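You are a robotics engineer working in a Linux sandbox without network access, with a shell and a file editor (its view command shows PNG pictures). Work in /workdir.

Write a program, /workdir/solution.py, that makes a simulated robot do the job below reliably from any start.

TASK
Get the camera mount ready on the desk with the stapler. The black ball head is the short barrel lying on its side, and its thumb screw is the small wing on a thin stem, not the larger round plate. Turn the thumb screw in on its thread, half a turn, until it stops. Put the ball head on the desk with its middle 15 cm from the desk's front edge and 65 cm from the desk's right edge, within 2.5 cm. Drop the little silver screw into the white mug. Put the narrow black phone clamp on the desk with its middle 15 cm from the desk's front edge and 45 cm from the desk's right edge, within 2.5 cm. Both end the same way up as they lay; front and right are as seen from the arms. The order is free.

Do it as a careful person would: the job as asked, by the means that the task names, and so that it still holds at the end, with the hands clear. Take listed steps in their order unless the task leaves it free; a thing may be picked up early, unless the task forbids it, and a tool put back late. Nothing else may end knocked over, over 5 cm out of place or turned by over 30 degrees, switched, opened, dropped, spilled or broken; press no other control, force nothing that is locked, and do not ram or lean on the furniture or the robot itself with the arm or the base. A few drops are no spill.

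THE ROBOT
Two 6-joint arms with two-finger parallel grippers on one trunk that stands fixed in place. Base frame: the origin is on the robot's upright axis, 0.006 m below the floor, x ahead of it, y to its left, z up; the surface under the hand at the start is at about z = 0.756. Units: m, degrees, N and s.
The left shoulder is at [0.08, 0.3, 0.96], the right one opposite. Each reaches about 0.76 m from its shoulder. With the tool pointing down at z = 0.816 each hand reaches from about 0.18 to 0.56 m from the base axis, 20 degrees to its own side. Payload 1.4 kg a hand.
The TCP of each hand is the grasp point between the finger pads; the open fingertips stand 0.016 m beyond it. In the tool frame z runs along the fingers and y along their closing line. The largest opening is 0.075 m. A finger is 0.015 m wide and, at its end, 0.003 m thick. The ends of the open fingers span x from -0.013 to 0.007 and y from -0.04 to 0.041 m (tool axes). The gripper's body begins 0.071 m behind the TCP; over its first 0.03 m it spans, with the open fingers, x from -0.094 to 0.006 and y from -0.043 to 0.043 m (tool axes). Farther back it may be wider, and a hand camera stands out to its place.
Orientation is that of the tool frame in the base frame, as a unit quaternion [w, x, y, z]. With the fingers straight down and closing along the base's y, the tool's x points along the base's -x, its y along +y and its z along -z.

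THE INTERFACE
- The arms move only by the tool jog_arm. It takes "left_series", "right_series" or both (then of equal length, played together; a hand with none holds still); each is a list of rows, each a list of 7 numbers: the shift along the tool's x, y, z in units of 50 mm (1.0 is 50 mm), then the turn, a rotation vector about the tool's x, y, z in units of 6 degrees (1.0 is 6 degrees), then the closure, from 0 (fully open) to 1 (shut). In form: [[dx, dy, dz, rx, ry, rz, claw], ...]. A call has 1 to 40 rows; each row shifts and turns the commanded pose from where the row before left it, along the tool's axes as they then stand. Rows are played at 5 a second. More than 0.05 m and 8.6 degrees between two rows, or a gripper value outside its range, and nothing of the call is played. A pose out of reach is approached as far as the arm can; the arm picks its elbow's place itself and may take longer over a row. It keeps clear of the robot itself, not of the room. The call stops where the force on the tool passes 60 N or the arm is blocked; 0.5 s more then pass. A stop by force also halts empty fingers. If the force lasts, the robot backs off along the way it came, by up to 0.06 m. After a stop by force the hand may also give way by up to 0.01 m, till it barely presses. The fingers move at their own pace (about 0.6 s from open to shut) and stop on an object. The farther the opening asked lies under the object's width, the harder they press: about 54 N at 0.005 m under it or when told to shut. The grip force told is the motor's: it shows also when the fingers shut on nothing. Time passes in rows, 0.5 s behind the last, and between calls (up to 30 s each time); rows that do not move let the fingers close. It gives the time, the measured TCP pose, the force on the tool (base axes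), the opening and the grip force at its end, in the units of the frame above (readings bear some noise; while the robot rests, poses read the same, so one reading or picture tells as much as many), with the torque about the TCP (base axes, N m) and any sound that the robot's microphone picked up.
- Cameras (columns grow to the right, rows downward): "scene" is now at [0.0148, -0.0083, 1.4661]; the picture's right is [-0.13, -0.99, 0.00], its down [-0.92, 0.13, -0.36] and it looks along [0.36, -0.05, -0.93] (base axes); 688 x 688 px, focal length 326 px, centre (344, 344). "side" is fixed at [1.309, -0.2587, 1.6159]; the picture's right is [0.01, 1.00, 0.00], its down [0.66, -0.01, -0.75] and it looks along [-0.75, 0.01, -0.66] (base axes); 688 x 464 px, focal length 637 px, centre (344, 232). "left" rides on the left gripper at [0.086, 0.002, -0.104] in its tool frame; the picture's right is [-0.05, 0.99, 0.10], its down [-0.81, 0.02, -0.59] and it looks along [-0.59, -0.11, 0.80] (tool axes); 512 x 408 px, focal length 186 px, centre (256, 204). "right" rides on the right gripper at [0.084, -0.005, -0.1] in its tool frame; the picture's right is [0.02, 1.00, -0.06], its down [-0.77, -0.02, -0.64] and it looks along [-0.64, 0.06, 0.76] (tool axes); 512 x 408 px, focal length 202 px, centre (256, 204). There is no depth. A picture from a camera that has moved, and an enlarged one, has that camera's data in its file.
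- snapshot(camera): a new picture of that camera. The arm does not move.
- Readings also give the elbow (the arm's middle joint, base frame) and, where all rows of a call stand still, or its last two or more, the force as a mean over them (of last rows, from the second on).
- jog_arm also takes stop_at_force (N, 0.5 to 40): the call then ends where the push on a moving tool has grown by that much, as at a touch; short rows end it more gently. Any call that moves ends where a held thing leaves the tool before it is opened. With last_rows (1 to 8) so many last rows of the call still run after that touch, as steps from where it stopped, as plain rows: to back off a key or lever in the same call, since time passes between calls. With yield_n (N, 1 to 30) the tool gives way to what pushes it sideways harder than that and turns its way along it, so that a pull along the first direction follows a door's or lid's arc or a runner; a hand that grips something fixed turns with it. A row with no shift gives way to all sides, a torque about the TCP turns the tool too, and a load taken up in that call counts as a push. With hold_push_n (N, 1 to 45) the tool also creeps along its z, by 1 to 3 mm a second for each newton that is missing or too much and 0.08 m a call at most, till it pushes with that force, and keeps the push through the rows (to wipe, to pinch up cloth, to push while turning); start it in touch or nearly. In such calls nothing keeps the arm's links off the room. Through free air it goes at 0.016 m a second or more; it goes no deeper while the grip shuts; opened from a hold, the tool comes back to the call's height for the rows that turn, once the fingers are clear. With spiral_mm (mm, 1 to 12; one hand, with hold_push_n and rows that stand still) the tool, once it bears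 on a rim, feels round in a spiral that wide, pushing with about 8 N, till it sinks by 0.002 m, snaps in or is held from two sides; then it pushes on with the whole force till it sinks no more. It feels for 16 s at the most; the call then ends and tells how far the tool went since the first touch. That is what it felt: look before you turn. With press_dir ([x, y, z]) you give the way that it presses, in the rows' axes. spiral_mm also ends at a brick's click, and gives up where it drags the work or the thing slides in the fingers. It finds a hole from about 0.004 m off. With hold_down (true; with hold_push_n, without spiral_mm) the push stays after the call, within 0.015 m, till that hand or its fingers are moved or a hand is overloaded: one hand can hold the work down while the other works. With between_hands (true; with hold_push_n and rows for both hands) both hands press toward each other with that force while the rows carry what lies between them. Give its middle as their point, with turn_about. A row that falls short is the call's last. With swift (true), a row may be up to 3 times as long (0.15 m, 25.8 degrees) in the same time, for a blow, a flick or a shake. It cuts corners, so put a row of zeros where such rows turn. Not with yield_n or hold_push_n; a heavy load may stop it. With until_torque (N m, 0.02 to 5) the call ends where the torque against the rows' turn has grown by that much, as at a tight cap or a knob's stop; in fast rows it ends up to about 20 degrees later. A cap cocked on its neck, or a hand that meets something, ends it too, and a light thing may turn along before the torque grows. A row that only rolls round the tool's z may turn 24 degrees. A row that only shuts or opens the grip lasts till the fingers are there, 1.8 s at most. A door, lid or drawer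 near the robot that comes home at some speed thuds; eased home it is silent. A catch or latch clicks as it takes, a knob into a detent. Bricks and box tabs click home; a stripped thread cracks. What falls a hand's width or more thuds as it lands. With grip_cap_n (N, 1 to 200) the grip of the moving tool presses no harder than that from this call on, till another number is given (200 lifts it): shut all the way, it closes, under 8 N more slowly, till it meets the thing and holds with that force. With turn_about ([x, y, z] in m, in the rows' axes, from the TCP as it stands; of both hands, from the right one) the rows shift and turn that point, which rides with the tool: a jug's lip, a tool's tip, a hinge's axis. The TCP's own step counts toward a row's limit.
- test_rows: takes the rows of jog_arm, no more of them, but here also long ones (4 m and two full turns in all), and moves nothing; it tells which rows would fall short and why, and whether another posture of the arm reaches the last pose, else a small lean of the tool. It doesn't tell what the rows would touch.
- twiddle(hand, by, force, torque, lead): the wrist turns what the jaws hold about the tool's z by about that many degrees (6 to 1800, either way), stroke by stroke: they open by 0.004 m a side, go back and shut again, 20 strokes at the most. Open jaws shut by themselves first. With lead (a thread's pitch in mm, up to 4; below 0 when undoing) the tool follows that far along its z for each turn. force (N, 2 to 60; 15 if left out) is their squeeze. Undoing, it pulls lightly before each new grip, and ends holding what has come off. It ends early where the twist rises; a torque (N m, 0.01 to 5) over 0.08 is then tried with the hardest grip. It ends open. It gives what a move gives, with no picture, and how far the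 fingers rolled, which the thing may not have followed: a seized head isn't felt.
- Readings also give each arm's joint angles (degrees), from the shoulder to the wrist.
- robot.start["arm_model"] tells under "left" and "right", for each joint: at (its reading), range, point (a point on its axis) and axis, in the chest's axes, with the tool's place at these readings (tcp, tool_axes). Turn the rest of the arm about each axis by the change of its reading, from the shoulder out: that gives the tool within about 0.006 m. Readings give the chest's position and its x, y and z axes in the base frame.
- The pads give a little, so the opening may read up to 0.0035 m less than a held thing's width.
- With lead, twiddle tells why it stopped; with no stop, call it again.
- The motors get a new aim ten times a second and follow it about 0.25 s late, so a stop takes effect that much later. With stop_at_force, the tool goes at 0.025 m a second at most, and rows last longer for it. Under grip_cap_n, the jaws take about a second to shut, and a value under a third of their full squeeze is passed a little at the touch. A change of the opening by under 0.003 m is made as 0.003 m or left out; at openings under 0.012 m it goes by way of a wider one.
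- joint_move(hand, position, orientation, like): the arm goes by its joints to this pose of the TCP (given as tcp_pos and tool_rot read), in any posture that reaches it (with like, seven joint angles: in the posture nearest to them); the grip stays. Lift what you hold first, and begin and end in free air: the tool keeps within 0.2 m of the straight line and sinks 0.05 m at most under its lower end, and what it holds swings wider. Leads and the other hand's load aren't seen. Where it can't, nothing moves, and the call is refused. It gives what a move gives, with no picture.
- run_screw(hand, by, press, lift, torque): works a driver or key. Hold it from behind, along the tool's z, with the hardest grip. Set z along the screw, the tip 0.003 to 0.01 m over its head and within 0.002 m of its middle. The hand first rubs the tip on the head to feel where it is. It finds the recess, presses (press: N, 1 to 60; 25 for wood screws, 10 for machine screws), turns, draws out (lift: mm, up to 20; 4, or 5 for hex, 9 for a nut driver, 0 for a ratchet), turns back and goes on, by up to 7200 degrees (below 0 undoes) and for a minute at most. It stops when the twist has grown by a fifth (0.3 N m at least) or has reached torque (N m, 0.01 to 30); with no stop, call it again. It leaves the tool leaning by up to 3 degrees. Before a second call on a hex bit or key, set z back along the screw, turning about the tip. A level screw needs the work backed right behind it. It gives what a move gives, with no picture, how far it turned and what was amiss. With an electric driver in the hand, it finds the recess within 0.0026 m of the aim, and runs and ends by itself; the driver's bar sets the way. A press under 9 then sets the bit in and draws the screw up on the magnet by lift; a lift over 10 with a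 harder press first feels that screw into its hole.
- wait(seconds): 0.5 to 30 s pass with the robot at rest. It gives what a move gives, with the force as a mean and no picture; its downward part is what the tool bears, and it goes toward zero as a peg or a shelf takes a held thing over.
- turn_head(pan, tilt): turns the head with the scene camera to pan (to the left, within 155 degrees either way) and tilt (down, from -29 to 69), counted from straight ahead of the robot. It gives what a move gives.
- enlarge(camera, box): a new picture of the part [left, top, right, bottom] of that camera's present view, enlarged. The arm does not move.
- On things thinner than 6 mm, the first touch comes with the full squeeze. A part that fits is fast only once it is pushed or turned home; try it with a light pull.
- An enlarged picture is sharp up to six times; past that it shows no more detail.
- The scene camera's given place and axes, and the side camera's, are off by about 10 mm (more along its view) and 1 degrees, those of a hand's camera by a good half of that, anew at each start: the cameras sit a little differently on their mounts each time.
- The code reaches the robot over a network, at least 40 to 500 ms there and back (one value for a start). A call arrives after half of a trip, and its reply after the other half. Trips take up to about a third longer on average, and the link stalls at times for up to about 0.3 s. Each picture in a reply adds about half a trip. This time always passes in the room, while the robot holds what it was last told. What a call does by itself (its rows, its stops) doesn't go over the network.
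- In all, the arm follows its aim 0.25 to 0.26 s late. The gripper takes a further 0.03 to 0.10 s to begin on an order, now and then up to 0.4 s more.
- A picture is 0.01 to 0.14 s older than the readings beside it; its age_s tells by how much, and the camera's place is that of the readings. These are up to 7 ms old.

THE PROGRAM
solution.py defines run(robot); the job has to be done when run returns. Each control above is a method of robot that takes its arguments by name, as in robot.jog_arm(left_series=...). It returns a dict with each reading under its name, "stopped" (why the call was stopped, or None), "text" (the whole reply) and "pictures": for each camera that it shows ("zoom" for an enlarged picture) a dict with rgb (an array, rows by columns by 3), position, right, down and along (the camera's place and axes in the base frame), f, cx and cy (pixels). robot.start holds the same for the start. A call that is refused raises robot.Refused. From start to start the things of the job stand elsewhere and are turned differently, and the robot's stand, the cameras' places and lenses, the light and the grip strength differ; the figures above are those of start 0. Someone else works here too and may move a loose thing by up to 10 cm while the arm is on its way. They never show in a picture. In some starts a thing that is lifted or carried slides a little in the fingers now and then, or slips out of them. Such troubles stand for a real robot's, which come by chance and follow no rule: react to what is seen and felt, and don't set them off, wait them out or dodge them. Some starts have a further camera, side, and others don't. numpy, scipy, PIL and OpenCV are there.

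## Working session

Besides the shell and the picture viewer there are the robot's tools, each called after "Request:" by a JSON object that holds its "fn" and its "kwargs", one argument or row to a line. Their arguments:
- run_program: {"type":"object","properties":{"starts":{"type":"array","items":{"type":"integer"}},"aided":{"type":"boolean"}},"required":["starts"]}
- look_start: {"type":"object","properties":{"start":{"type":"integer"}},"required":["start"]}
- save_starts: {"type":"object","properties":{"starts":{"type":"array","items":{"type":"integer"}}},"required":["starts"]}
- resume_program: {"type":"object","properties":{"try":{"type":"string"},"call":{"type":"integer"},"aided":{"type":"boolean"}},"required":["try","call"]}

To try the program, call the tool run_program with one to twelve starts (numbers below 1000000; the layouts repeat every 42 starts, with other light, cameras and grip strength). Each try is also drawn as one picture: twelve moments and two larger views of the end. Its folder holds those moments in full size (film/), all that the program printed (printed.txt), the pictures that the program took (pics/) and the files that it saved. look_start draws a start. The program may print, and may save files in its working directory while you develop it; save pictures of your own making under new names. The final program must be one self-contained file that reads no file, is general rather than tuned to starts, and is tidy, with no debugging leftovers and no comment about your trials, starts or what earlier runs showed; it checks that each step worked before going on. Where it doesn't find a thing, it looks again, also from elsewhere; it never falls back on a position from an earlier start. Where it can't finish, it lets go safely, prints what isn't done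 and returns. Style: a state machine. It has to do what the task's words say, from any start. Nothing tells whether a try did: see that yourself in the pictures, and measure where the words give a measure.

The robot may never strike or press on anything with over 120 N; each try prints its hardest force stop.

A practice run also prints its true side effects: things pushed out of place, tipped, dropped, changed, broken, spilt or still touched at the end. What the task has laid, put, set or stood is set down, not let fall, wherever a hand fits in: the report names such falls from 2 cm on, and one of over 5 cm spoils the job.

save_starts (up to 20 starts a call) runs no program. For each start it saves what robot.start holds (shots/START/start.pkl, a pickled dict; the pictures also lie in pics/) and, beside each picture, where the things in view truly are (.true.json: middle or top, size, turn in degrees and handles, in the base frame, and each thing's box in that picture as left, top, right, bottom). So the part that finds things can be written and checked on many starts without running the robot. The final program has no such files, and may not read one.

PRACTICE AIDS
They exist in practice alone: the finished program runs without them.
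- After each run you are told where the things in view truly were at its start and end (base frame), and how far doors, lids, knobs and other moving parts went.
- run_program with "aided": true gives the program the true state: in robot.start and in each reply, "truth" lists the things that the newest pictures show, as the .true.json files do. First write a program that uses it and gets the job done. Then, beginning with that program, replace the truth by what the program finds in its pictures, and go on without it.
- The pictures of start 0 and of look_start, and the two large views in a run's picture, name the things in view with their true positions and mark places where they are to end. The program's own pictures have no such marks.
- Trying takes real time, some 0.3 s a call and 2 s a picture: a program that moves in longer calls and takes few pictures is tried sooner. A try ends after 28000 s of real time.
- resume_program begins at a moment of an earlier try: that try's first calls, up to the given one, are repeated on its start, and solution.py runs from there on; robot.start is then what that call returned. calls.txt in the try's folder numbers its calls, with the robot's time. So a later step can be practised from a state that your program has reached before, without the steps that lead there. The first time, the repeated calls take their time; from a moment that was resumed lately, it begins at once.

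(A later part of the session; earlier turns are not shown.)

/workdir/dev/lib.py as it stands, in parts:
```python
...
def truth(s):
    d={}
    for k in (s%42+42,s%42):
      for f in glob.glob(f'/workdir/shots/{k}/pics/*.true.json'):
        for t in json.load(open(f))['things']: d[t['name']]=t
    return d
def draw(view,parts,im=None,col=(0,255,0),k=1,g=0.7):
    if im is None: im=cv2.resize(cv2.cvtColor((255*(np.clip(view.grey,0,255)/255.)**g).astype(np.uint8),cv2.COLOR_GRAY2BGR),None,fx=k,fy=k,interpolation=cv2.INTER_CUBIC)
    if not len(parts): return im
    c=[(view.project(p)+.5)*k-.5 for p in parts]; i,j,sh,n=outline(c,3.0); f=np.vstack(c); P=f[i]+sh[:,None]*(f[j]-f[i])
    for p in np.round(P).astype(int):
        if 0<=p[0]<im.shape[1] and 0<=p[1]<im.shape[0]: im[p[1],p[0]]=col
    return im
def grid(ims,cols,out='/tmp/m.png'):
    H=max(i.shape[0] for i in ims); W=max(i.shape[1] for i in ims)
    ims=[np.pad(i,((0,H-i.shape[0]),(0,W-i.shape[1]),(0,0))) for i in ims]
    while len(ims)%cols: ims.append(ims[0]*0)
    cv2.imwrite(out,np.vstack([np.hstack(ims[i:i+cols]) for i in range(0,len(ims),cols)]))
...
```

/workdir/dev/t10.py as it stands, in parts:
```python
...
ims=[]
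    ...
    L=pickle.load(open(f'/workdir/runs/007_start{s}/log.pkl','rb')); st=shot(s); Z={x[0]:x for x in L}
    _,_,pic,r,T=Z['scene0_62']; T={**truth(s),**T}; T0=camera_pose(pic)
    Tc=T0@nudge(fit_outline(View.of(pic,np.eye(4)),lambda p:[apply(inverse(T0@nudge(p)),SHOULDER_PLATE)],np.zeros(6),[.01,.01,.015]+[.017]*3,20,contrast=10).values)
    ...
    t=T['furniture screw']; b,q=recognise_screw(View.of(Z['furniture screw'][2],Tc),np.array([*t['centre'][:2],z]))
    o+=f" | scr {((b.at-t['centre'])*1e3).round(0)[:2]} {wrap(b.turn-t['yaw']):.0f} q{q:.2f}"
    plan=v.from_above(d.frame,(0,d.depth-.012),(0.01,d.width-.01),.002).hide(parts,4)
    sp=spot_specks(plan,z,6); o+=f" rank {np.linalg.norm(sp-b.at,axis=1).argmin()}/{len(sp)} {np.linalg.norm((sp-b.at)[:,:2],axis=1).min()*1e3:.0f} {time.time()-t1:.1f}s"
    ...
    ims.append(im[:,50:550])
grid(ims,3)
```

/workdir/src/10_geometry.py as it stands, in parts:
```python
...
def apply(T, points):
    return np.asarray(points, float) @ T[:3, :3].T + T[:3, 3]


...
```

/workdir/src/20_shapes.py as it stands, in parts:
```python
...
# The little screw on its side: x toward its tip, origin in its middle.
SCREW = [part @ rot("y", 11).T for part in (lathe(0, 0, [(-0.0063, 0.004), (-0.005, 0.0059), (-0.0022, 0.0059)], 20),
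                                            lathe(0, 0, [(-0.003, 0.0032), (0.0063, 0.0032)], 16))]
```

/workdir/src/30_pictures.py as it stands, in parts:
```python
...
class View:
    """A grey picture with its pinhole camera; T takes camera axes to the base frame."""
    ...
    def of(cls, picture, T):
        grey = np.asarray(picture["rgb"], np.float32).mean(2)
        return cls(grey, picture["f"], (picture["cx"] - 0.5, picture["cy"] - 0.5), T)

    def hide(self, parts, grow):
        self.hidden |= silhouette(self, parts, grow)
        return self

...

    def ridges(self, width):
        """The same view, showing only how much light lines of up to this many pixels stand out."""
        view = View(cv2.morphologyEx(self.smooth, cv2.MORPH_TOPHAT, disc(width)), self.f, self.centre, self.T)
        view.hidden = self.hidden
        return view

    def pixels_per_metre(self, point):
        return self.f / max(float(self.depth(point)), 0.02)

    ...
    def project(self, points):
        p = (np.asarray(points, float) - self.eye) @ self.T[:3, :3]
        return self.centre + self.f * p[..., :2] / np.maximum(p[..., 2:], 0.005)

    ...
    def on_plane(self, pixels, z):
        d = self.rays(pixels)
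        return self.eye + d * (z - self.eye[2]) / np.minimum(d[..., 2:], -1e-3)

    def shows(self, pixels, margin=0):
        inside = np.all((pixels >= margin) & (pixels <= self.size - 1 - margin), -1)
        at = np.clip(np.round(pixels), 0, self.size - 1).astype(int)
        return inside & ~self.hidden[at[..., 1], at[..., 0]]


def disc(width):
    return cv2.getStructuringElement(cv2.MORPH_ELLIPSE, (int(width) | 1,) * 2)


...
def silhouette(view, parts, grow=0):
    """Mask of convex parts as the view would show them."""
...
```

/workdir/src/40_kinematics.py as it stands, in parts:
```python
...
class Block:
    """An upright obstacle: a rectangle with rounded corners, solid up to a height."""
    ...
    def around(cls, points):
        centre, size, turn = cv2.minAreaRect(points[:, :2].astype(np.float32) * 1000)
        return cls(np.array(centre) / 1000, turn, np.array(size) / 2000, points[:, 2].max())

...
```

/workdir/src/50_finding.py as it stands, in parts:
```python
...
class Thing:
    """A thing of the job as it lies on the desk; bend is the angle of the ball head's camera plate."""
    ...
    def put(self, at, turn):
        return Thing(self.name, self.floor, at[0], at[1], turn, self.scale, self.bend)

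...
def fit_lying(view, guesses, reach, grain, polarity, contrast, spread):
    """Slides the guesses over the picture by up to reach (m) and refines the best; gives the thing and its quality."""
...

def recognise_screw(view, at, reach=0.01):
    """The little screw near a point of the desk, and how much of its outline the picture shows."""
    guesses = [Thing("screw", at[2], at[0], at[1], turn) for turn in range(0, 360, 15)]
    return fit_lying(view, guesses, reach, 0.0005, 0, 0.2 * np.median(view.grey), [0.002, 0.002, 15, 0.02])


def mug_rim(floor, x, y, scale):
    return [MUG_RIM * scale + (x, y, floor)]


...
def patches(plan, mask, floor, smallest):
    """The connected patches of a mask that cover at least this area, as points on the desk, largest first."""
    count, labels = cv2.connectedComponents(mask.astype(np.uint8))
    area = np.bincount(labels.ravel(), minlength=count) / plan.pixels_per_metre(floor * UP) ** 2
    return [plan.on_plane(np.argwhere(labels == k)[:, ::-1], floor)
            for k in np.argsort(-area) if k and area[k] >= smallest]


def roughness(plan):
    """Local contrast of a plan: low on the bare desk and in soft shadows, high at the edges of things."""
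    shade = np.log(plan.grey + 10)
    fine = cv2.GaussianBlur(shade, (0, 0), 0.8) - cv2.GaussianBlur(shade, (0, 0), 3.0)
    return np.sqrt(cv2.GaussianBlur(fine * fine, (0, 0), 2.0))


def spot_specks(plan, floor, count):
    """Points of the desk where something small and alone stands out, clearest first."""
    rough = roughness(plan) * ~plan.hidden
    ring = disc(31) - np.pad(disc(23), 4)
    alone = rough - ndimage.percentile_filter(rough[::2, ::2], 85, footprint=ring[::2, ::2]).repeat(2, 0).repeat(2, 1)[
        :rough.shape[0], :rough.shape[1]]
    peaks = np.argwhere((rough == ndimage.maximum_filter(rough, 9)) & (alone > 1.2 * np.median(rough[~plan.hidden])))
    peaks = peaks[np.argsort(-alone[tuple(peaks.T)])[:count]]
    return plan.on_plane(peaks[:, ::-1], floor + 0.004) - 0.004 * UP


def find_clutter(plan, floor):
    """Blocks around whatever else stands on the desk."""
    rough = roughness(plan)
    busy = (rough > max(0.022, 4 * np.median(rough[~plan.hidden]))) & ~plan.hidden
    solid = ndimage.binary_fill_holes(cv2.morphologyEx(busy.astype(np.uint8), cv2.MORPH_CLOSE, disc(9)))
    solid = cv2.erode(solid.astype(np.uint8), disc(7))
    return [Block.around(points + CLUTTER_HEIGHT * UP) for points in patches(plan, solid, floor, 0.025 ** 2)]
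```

View /tmp/m.png

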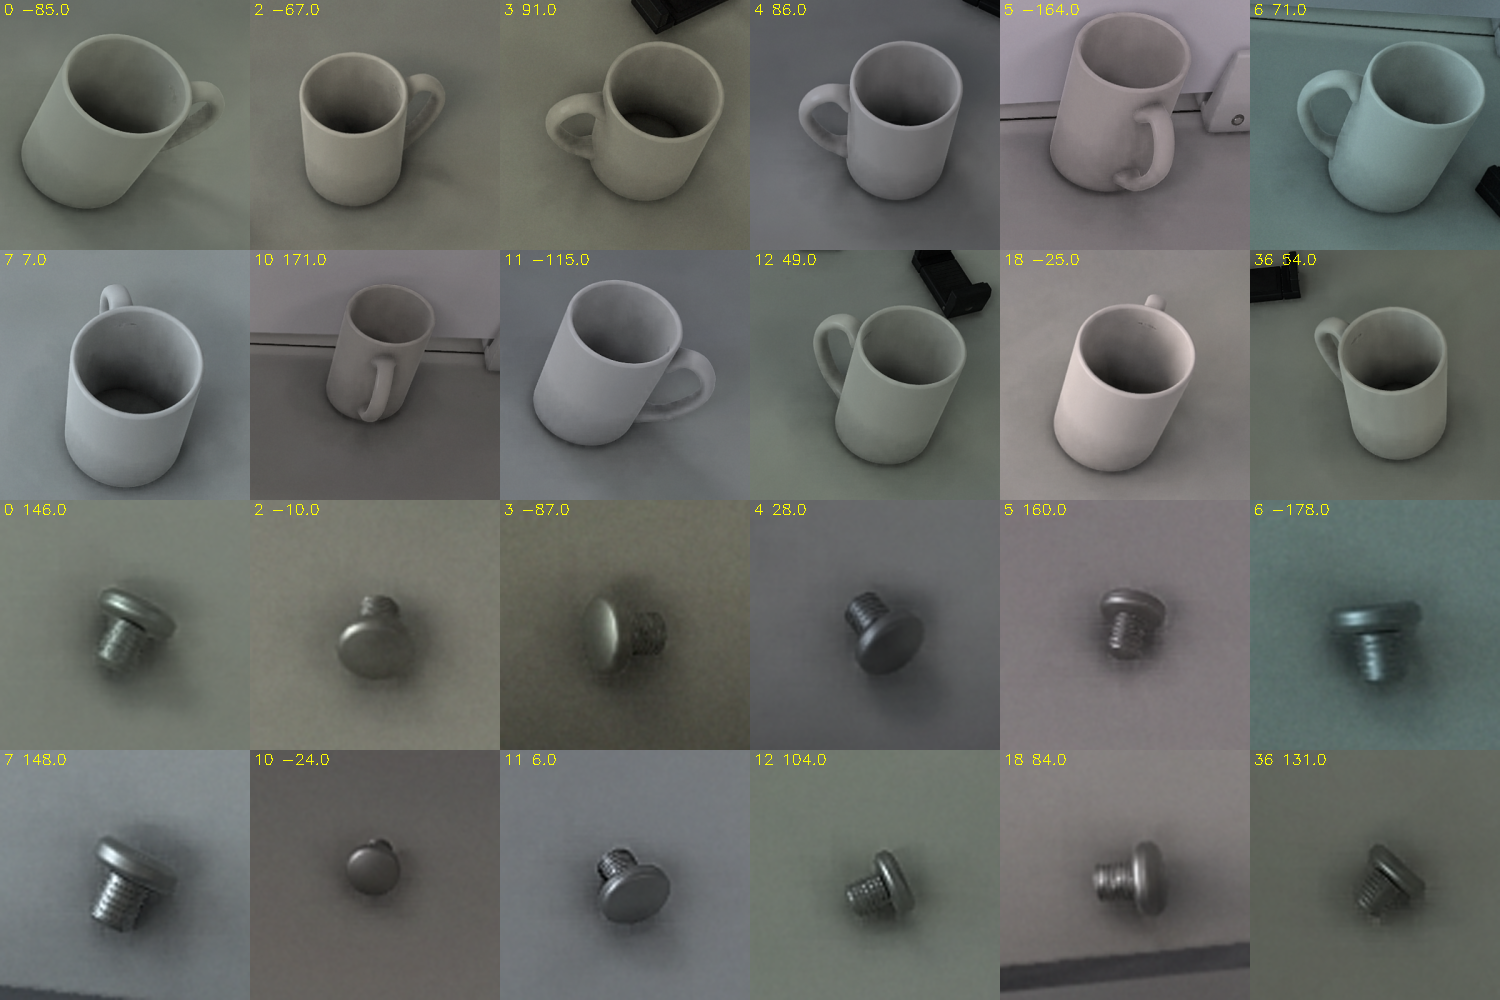

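```bash
cd /workdir && python - <<'EOF'
s=open('src/50_finding.py').read()
a=s.index('def spot_specks')
s=s[:a]+'''def busy_patches(plan):
    """Mask of the places where something larger than a screw stands on the desk."""
    rough = roughness(plan)
    busy = (rough > max(0.022, 4 * np.median(rough[~plan.hidden]))) & ~plan.hidden
    solid = ndimage.binary_fill_holes(cv2.morphologyEx(busy.astype(np.uint8), cv2.MORPH_CLOSE, disc(11)))
    cores = cv2.erode(solid.astype(np.uint8), disc(17))
    return cv2.erode(ndimage.binary_dilation(cores, iterations=20, mask=solid).astype(np.uint8), disc(7))


def find_clutter(plan, floor):
    """Blocks around whatever else stands on the desk."""
    return [Block.around(points + CLUTTER_HEIGHT * UP) for points in patches(plan, busy_patches(plan), floor, 4e-4)]


def spot_specks(plan, floor, count):
    """Points of the desk where something small stands out on all sides, clearest first."""
    shade = cv2.GaussianBlur(np.log(plan.grey + 10), (0, 0), 0.7)
    bars = [np.ones((1, 13)), np.ones((13, 1)), np.eye(9), np.eye(9)[::-1]]
    stands_out = sum(np.min([cv2.morphologyEx(shade, way, bar.astype(np.uint8)) for bar in bars], 0)
                     for way in (cv2.MORPH_BLACKHAT, cv2.MORPH_TOPHAT))
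    free = ~plan.hidden & (cv2.dilate(busy_patches(plan), disc(5)) == 0)
    stands_out = cv2.GaussianBlur(stands_out * free, (0, 0), 2.0)
    clear = stands_out > 1.5 * np.median(stands_out[free]) + 0.01
    peaks = np.argwhere((stands_out == ndimage.maximum_filter(stands_out, 11)) & clear)
    peaks = peaks[np.argsort(-stands_out[tuple(peaks.T)])[:count]]
    return plan.on_plane(peaks[:, ::-1], floor + 0.004) - 0.004 * UP


'''
s=s.replace('''    return fit_lying(view, guesses, reach, 0.0005, 0, 0.2 * np.median(view.grey), [0.002, 0.002, 15, 0.02])''','''    matt = view.without_glints(0.0035 * view.pixels_per_metre(at))
    return fit_lying(matt, guesses, reach, 0.0005, 1, 0.2 * np.median(view.grey), [0.002, 0.002, 15, 0.02])''')
open('src/50_finding.py','w').write(s)
s=open('src/30_pictures.py').read()
a=s.index('    def ridges'); b=s.index('    def pixels_per_metre')
s=s[:a]+'''    def filtered(self, operation, width):
        view = View(cv2.morphologyEx(self.smooth, operation, disc(width)), self.f, self.centre, self.T)
        view.hidden = self.hidden
        return view

    def ridges(self, width):
        """The same view, showing only how much light lines of up to this many pixels stand out."""
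        return self.filtered(cv2.MORPH_TOPHAT, width)

    def without_glints(self, width):
        return self.filtered(cv2.MORPH_OPEN, width)

'''+s[b:]
open('src/30_pictures.py','w').write(s)
s=open('dev/t10.py').read()
s=s.replace("T={**truth(s),**T}","T={**truth(s),**Z['furniture screw'][4]}").replace('''    o+=f" | scr''','''    vv=View.of(Z['furniture screw'][2],Tc); u=(vv.project(b.at)*2).astype(int); sc.append(draw(vv,b.parts,k=2)[u[1]-62:u[1]+63,u[0]-62:u[0]+63])
    o=o[:3]*(s<10)+o*(s>=10); o+=f" | scr''').replace("ims=[]","ims=[];sc=[]").replace("grid(ims,3)","grid([np.hstack(ims[i:i+3]) if 0 else ims[i] for i in range(9,12)]+ims[:6]+[np.hstack(sc[i:i+4]) for i in(0,4,8)],3)")
open('dev/t10.py','w').write(s)
EOF
cd dev; python t10.py
```

```text
0 d | scr [-2. -1.] 160 q0.84 rank 0/6 2 2.3s
2 d | scr [-1. -1.] 11 q0.66 rank 0/6 1 2.3s
3 d | scr [ 2. -2.] -94 q0.62 rank 1/6 5 2.2s
4 d | scr [-0. -0.] 5 q0.88 rank 0/6 4 2.2s
5 d | scr [-1. -1.] 170 q0.90 rank 0/6 3 1.6s
6 d | scr [-3.  0.] -87 q0.66 rank 0/6 6 2.2s
7 d | scr [-4. -1.] -0 q0.60 rank 0/6 3 2.1s
10 desk [ 1. -9.] 0.618 1.212 0.3s | mug [-3.  4.] [ 4. -0.] -3 h3.6 q0.95 | b [5. 1.] 0 s1.005 b0 q0.69/0.29 | scr [ 4. -0.] 10 q0.67 rank 0/6 2 1.5s
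11 desk [ 1. -1.] 0.610 1.198 0.3s | mug [-5.  3.] [-0.  0.] -1 h0.7 q0.90 | b [-0.  0.] -0 s0.998 b1 q0.69/0.28 | c [-0.  8.] -0 s1.000 b0 q0.88/0.20 | scr [-1.  0.] 17 q0.76 rank 0/6 2 2.1s
12 desk [-5.  2.] 0.614 1.204 0.3s | mug [-5.  4.] [-1.  1.] 3 h0.7 q0.95 | b [-0. -1.] -1 s0.997 b0 q0.72/0.31 | c [7. 2.] 1 s0.997 b0 q0.72/0.27 | scr [-4. -3.] -163 q0.87 rank 0/6 2 2.0s
18 desk [ 3. -5.] 0.614 1.206 0.3s | mug [-3.  4.] [ 2. -0.] 1 h1.0 q0.99 | b [2. 0.] 0 s1.002 b1 q0.77/0.33 | c [-7. -1.] -0 s1.003 b0 q0.87/0.18 | scr [-0.  1.] 6 q0.78 rank 0/6 9 2.3s
36 desk [-3. -1.] 0.614 1.204 0.3s | mug [-5. -1.] [-1. -1.] -2 h1.8 q0.96 | b [-0.  0.] -0 s1.000 b0 q0.74/0.31 | c [ 2. -9.] -1 s1.004 b0 q0.87/0.22 | scr [ 0. -2.] -115 q0.71 rank 0/6 2 2.7s
```

View /tmp/m.png

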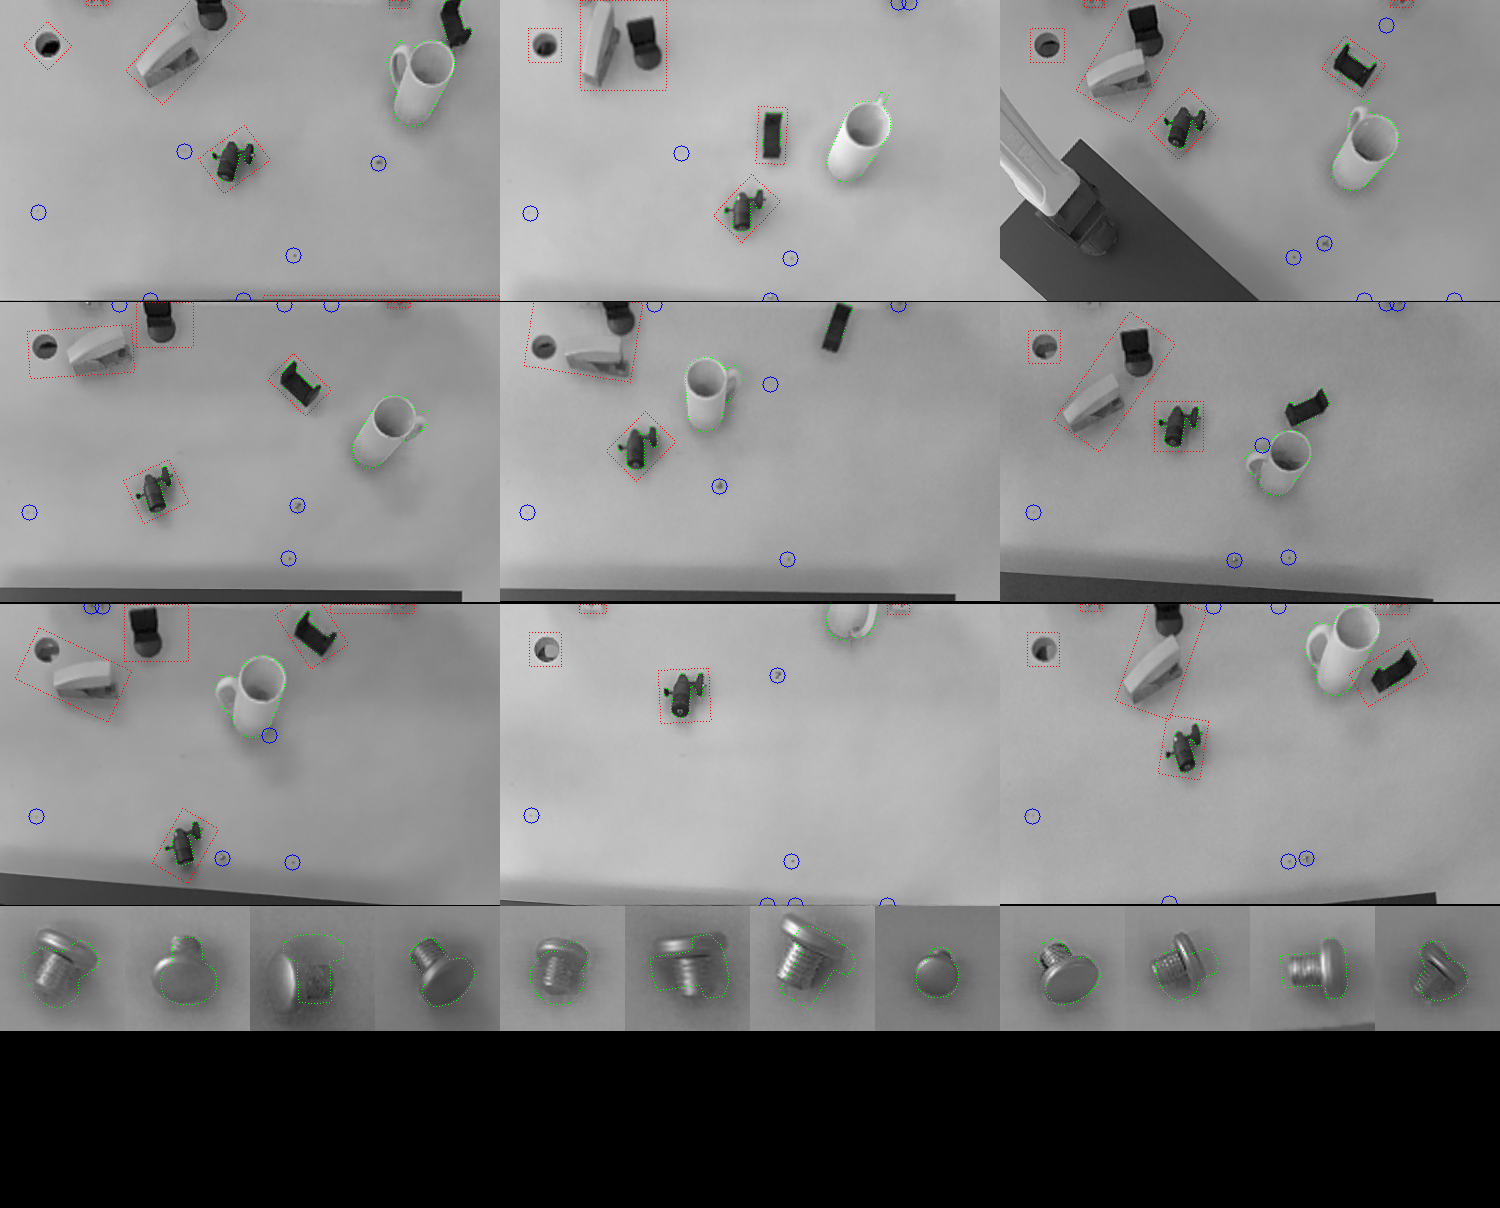

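```bash
cd /workdir && python - <<'EOF'
s=open('src/50_finding.py').read()
a=s.index('def recognise_screw'); b=s.index('def mug_rim')
s=s[:a]+'''def match_glitter(view, shapes, reach):
    """Slides each shape over the picture, up to reach pixels, till it covers sharp detail and leaves none beside it."""
    middle = np.vstack(shapes[0]).mean(0)
    shrink = view.pixels_per_metre(middle) / 2500
    half = int(reach / shrink) + 30
    to_source = np.c_[np.eye(2) * shrink, view.project(middle) - half * shrink]
    layers = (cv2.GaussianBlur(np.log(view.grey + 10), (0, 0), max(0.8, 0.9 * shrink)), np.float32(view.hidden))
    shade, hidden = (cv2.warpAffine(layer, to_source, (2 * half + 1,) * 2, borderMode=cv2.BORDER_REPLICATE,
                                    flags=cv2.INTER_CUBIC | cv2.WARP_INVERSE_MAP) for layer in layers)
    detail = cv2.GaussianBlur(np.abs(shade - cv2.GaussianBlur(shade, (0, 0), 1.5)), (0, 0), 1.0)
    detail = np.tanh(np.maximum(detail - 1.5 * np.median(detail), 0) / 0.015)
    detail = np.where(hidden > 0.5, np.float32(0.1), detail)
    stencil = View(np.zeros((61, 61), np.float32), view.f / shrink,
                   (view.centre - view.project(middle)) / shrink + 30, view.T)
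    scores, shifts = [], []
    for parts in shapes:
        inside, beside = silhouette(stencil, parts), silhouette(stencil, parts, 7) & ~silhouette(stencil, parts, 2)
        score = cv2.matchTemplate(detail, np.float32(inside / inside.sum() - beside / beside.sum()), cv2.TM_CCORR)
        _, best, _, where = cv2.minMaxLoc(score)
        scores.append(best)
        shifts.append((np.array(where) + 30 - half) * shrink)
    return np.array(scores), np.array(shifts)


def recognise_screw(view, at):
    """The little screw near a point of the desk, and how well its shape matches there."""
    guesses = [Thing("screw", at[2], at[0], at[1], turn) for turn in range(0, 360, 10)]
    scores, shifts = match_glitter(view, [guess.parts for guess in guesses], 0.012 * view.pixels_per_metre(at))
    k = scores.argmax()
    return guesses[k].put(view.on_plane(view.project(guesses[k].at) + shifts[k], guesses[k].at[2]), 10 * k), scores[k]


'''+s[b:]
s=s.replace("disc(11)))\n    cores","disc(9)))\n    solid &= ~plan.hidden\n    cores")
open('src/50_finding.py','w').write(s)
s=open('src/30_pictures.py').read()
a=s.index('    def filtered'); b=s.index('    def pixels_per_metre')
s=s[:a]+'''    def ridges(self, width):
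        """The same view, showing only how much light lines of up to this many pixels stand out."""
        view = View(cv2.morphologyEx(self.smooth, cv2.MORPH_TOPHAT, disc(width)), self.f, self.centre, self.T)
        view.hidden = self.hidden
        return view

'''+s[b:]
open('src/30_pictures.py','w').write(s)
s=open('dev/t10.py').read()
s=s.replace("o=o[:3]*(s<10)+o*(s>=10);","o=o[:3]; stn=apply(D,(.087,.508,0)); o+=' stain %.2f'%recognise_screw(vv,stn)[1] if vv.shows(vv.project(stn),30) else '';").replace(".hide(parts,4)",".hide(parts,5)")
s=s[:s.index('grid([np')]+"grid(sc,12)\n"
open('dev/t10.py','w').write(s)
EOF
cd dev; python t10.py
```

```text
0 d stain 0.28 | scr [-1.  1.] 4 q0.69 rank 0/6 3 2.6s
2 d | scr [2. 2.] 120 q0.53 rank 0/6 5 2.5s
3 d stain 0.17 | scr [-0.  1.] 127 q0.64 rank 1/6 3 2.6s
4 d | scr [-1.  2.] 142 q0.60 rank 0/6 6 2.4s
5 d | scr [-1. -0.] 10 q0.71 rank 0/6 3 1.8s
6 d stain 0.18 | scr [ 0. -1.] 118 q0.67 rank 0/6 4 2.4s
7 d stain 0.28 | scr [0. 1.] -128 q0.76 rank 0/6 3 2.9s
10  | scr [ 9. -2.] -96 q0.46 rank 0/6 5 1.7s
11  stain 0.28 | scr [ 0. -2.] -116 q0.59 rank 0/6 3 2.2s
12  | scr [-0. -2.] -114 q0.70 rank 0/6 3 2.2s
18  stain 0.27 | scr [-0.  0.] 6 q0.79 rank 0/6 9 2.1s
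36  stain 0.28 | scr [-0. -0.] 19 q0.58 rank 0/6 1 2.1s
```

View /tmp/m.png

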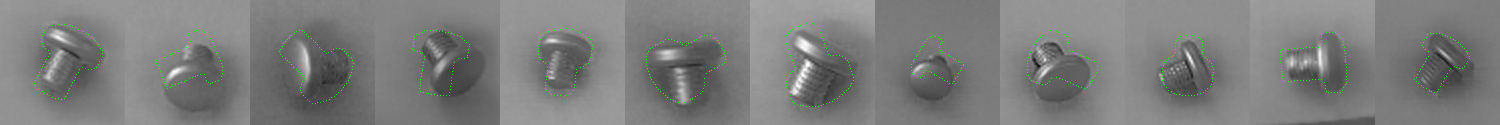

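```bash
cd /workdir && python - <<'EOF'
s=open('src/50_finding.py').read()
a=s.index('def match_glitter'); b=s.index('def recognise_screw')
s=s[:a]+'''def edge_directions(image):
    """Strength of the edges in an image, and their direction as the cosine and sine of twice its angle."""
    down, across = np.gradient(image)
    twice = 2 * np.arctan2(down, across)
    return np.hypot(down, across)[..., None], np.dstack([np.cos(twice), np.sin(twice)])


def match_glitter(view, shapes, reach):
    """Slides each shape of a shiny thing over the picture, up to reach pixels; gives the best scores and shifts.

    A shape scores where sharp edges follow its parts' outlines, with sharp detail inside it and none beside it.
    """
    middle = np.vstack(shapes[0]).mean(0)
    shrink = view.pixels_per_metre(middle) / 2500
    half = int(reach / shrink) + 30
    to_source = np.c_[np.eye(2) * shrink, view.project(middle) - half * shrink]
    layers = (cv2.GaussianBlur(np.log(view.grey + 10), (0, 0), max(0.8, 0.8 * shrink)), np.float32(view.hidden))
    shade, hidden = (cv2.warpAffine(layer, to_source, (2 * half + 1,) * 2, borderMode=cv2.BORDER_REPLICATE,
                                    flags=cv2.INTER_CUBIC | cv2.WARP_INVERSE_MAP) for layer in layers)
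    strength, direction = edge_directions(shade - cv2.GaussianBlur(shade, (0, 0), 2.0))
    strength = np.tanh(np.maximum(strength - 1.5 * np.median(strength), 0) / 0.012) * (hidden < 0.5)[..., None]
    detail = np.float32(np.dstack([strength, strength * direction]))
    stencil = View(np.zeros((61, 61), np.float32), view.f / shrink,
                   (view.centre - view.project(middle)) / shrink + 30, view.T)
    scores, shifts = [], []
    for parts in shapes:
        inside, beside = silhouette(stencil, parts), silhouette(stencil, parts, 7) & ~silhouette(stencil, parts, 2)
        drawing = np.float32(inside) + silhouette(stencil, parts[:1]) * np.float32(0.5)
        weight, wanted = edge_directions(cv2.GaussianBlur(drawing, (0, 0), 1.2))
        pattern = np.dstack([0.5 * inside / inside.sum() - 0.5 * beside / beside.sum(), wanted * weight / weight.sum()])
        _, best, _, where = cv2.minMaxLoc(cv2.matchTemplate(detail, np.float32(pattern), cv2.TM_CCORR))
        scores.append(best)
        shifts.append((np.array(where) + 30 - half) * shrink)
    return np.array(scores), np.array(shifts)


'''+s[b:]
open('src/50_finding.py','w').write(s)
s=open('src/20_shapes.py').read()
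s=s.replace("[(-0.0063, 0.004), (-0.005, 0.0059), (-0.0022, 0.0059)]","[(-0.0058, 0.004), (-0.0046, 0.0059), (-0.0022, 0.0059)]").replace("(0.0063, 0.0032)","(0.0056, 0.0032)")
open('src/20_shapes.py','w').write(s)
EOF
cd dev; python t10.py
```

```text
0 d stain 0.19 | scr [ 0. -2.] 124 q0.67 rank 0/6 1 2.2s
2 d | scr [-0.  0.] -10 q0.55 rank 0/6 2 2.3s
3 d stain 0.11 | scr [-1.  0.] -3 q0.55 rank 1/6 2 2.5s
4 d | scr [-0. -0.] 2 q0.69 rank 0/6 5 2.3s
5 d | scr [ 2. -0.] -140 q0.66 rank 0/6 2 1.6s
6 d stain 0.12 | scr [-2. -1.] -2 q0.56 rank 0/6 4 2.3s
7 d stain 0.18 | scr [-2.  0.] 2 q0.74 rank 0/6 2 2.6s
10  | scr [ 5. -1.] -6 q0.70 rank 0/6 2 1.6s
11  stain 0.20 | scr [ 0. -0.] 4 q0.78 rank 0/6 3 2.2s
12  | scr [-2. -0.] 6 q0.73 rank 0/6 1 2.1s
18  stain 0.18 | scr [-0.  0.] 6 q0.74 rank 0/6 9 2.3s
36  stain 0.20 | scr [-1. -1.] 9 q0.61 rank 0/6 1 2.2s
```

View /tmp/m.png

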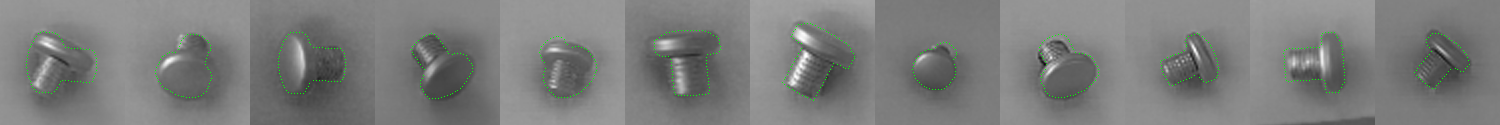

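```bash
cd /workdir && python - <<'EOF'
s=open('src/50_finding.py').read()
s=s.replace('''        drawing = np.float32(inside) + silhouette(stencil, parts[:1]) * np.float32(0.5)
''','''        drawing = np.float32(inside)
        drawing += 0.5 * silhouette(stencil, [min(parts, key=lambda part: np.linalg.norm(part.mean(0) - view.eye))])
''')
open('src/50_finding.py','w').write(s)
EOF
cd dev; python t10.py
```

```text
0 d stain 0.20 | scr [ 0. -2.] 124 q0.67 rank 0/6 1 2.7s
2 d | scr [-0.  0.] -10 q0.55 rank 0/6 2 2.3s
3 d stain 0.11 | scr [-1.  0.] -3 q0.55 rank 1/6 2 2.6s
4 d | scr [-0. -0.] 2 q0.69 rank 0/6 5 2.5s
5 d | scr [ 1. -0.] 0 q0.68 rank 0/6 2 2.0s
6 d stain 0.13 | scr [-0. -2.] 118 q0.53 rank 0/6 3 2.7s
7 d stain 0.19 | scr [-2.  0.] 2 q0.73 rank 0/6 2 2.9s
10  | scr [ 5. -1.] -6 q0.70 rank 0/6 2 1.8s
11  stain 0.20 | scr [ 0. -0.] 4 q0.78 rank 0/6 3 2.6s
12  | scr [-2. -0.] 6 q0.68 rank 0/6 1 2.3s
18  stain 0.18 | scr [-0.  0.] 6 q0.74 rank 0/6 9 2.5s
36  stain 0.21 | scr [-1. -1.] 9 q0.52 rank 0/6 1 2.5s
```

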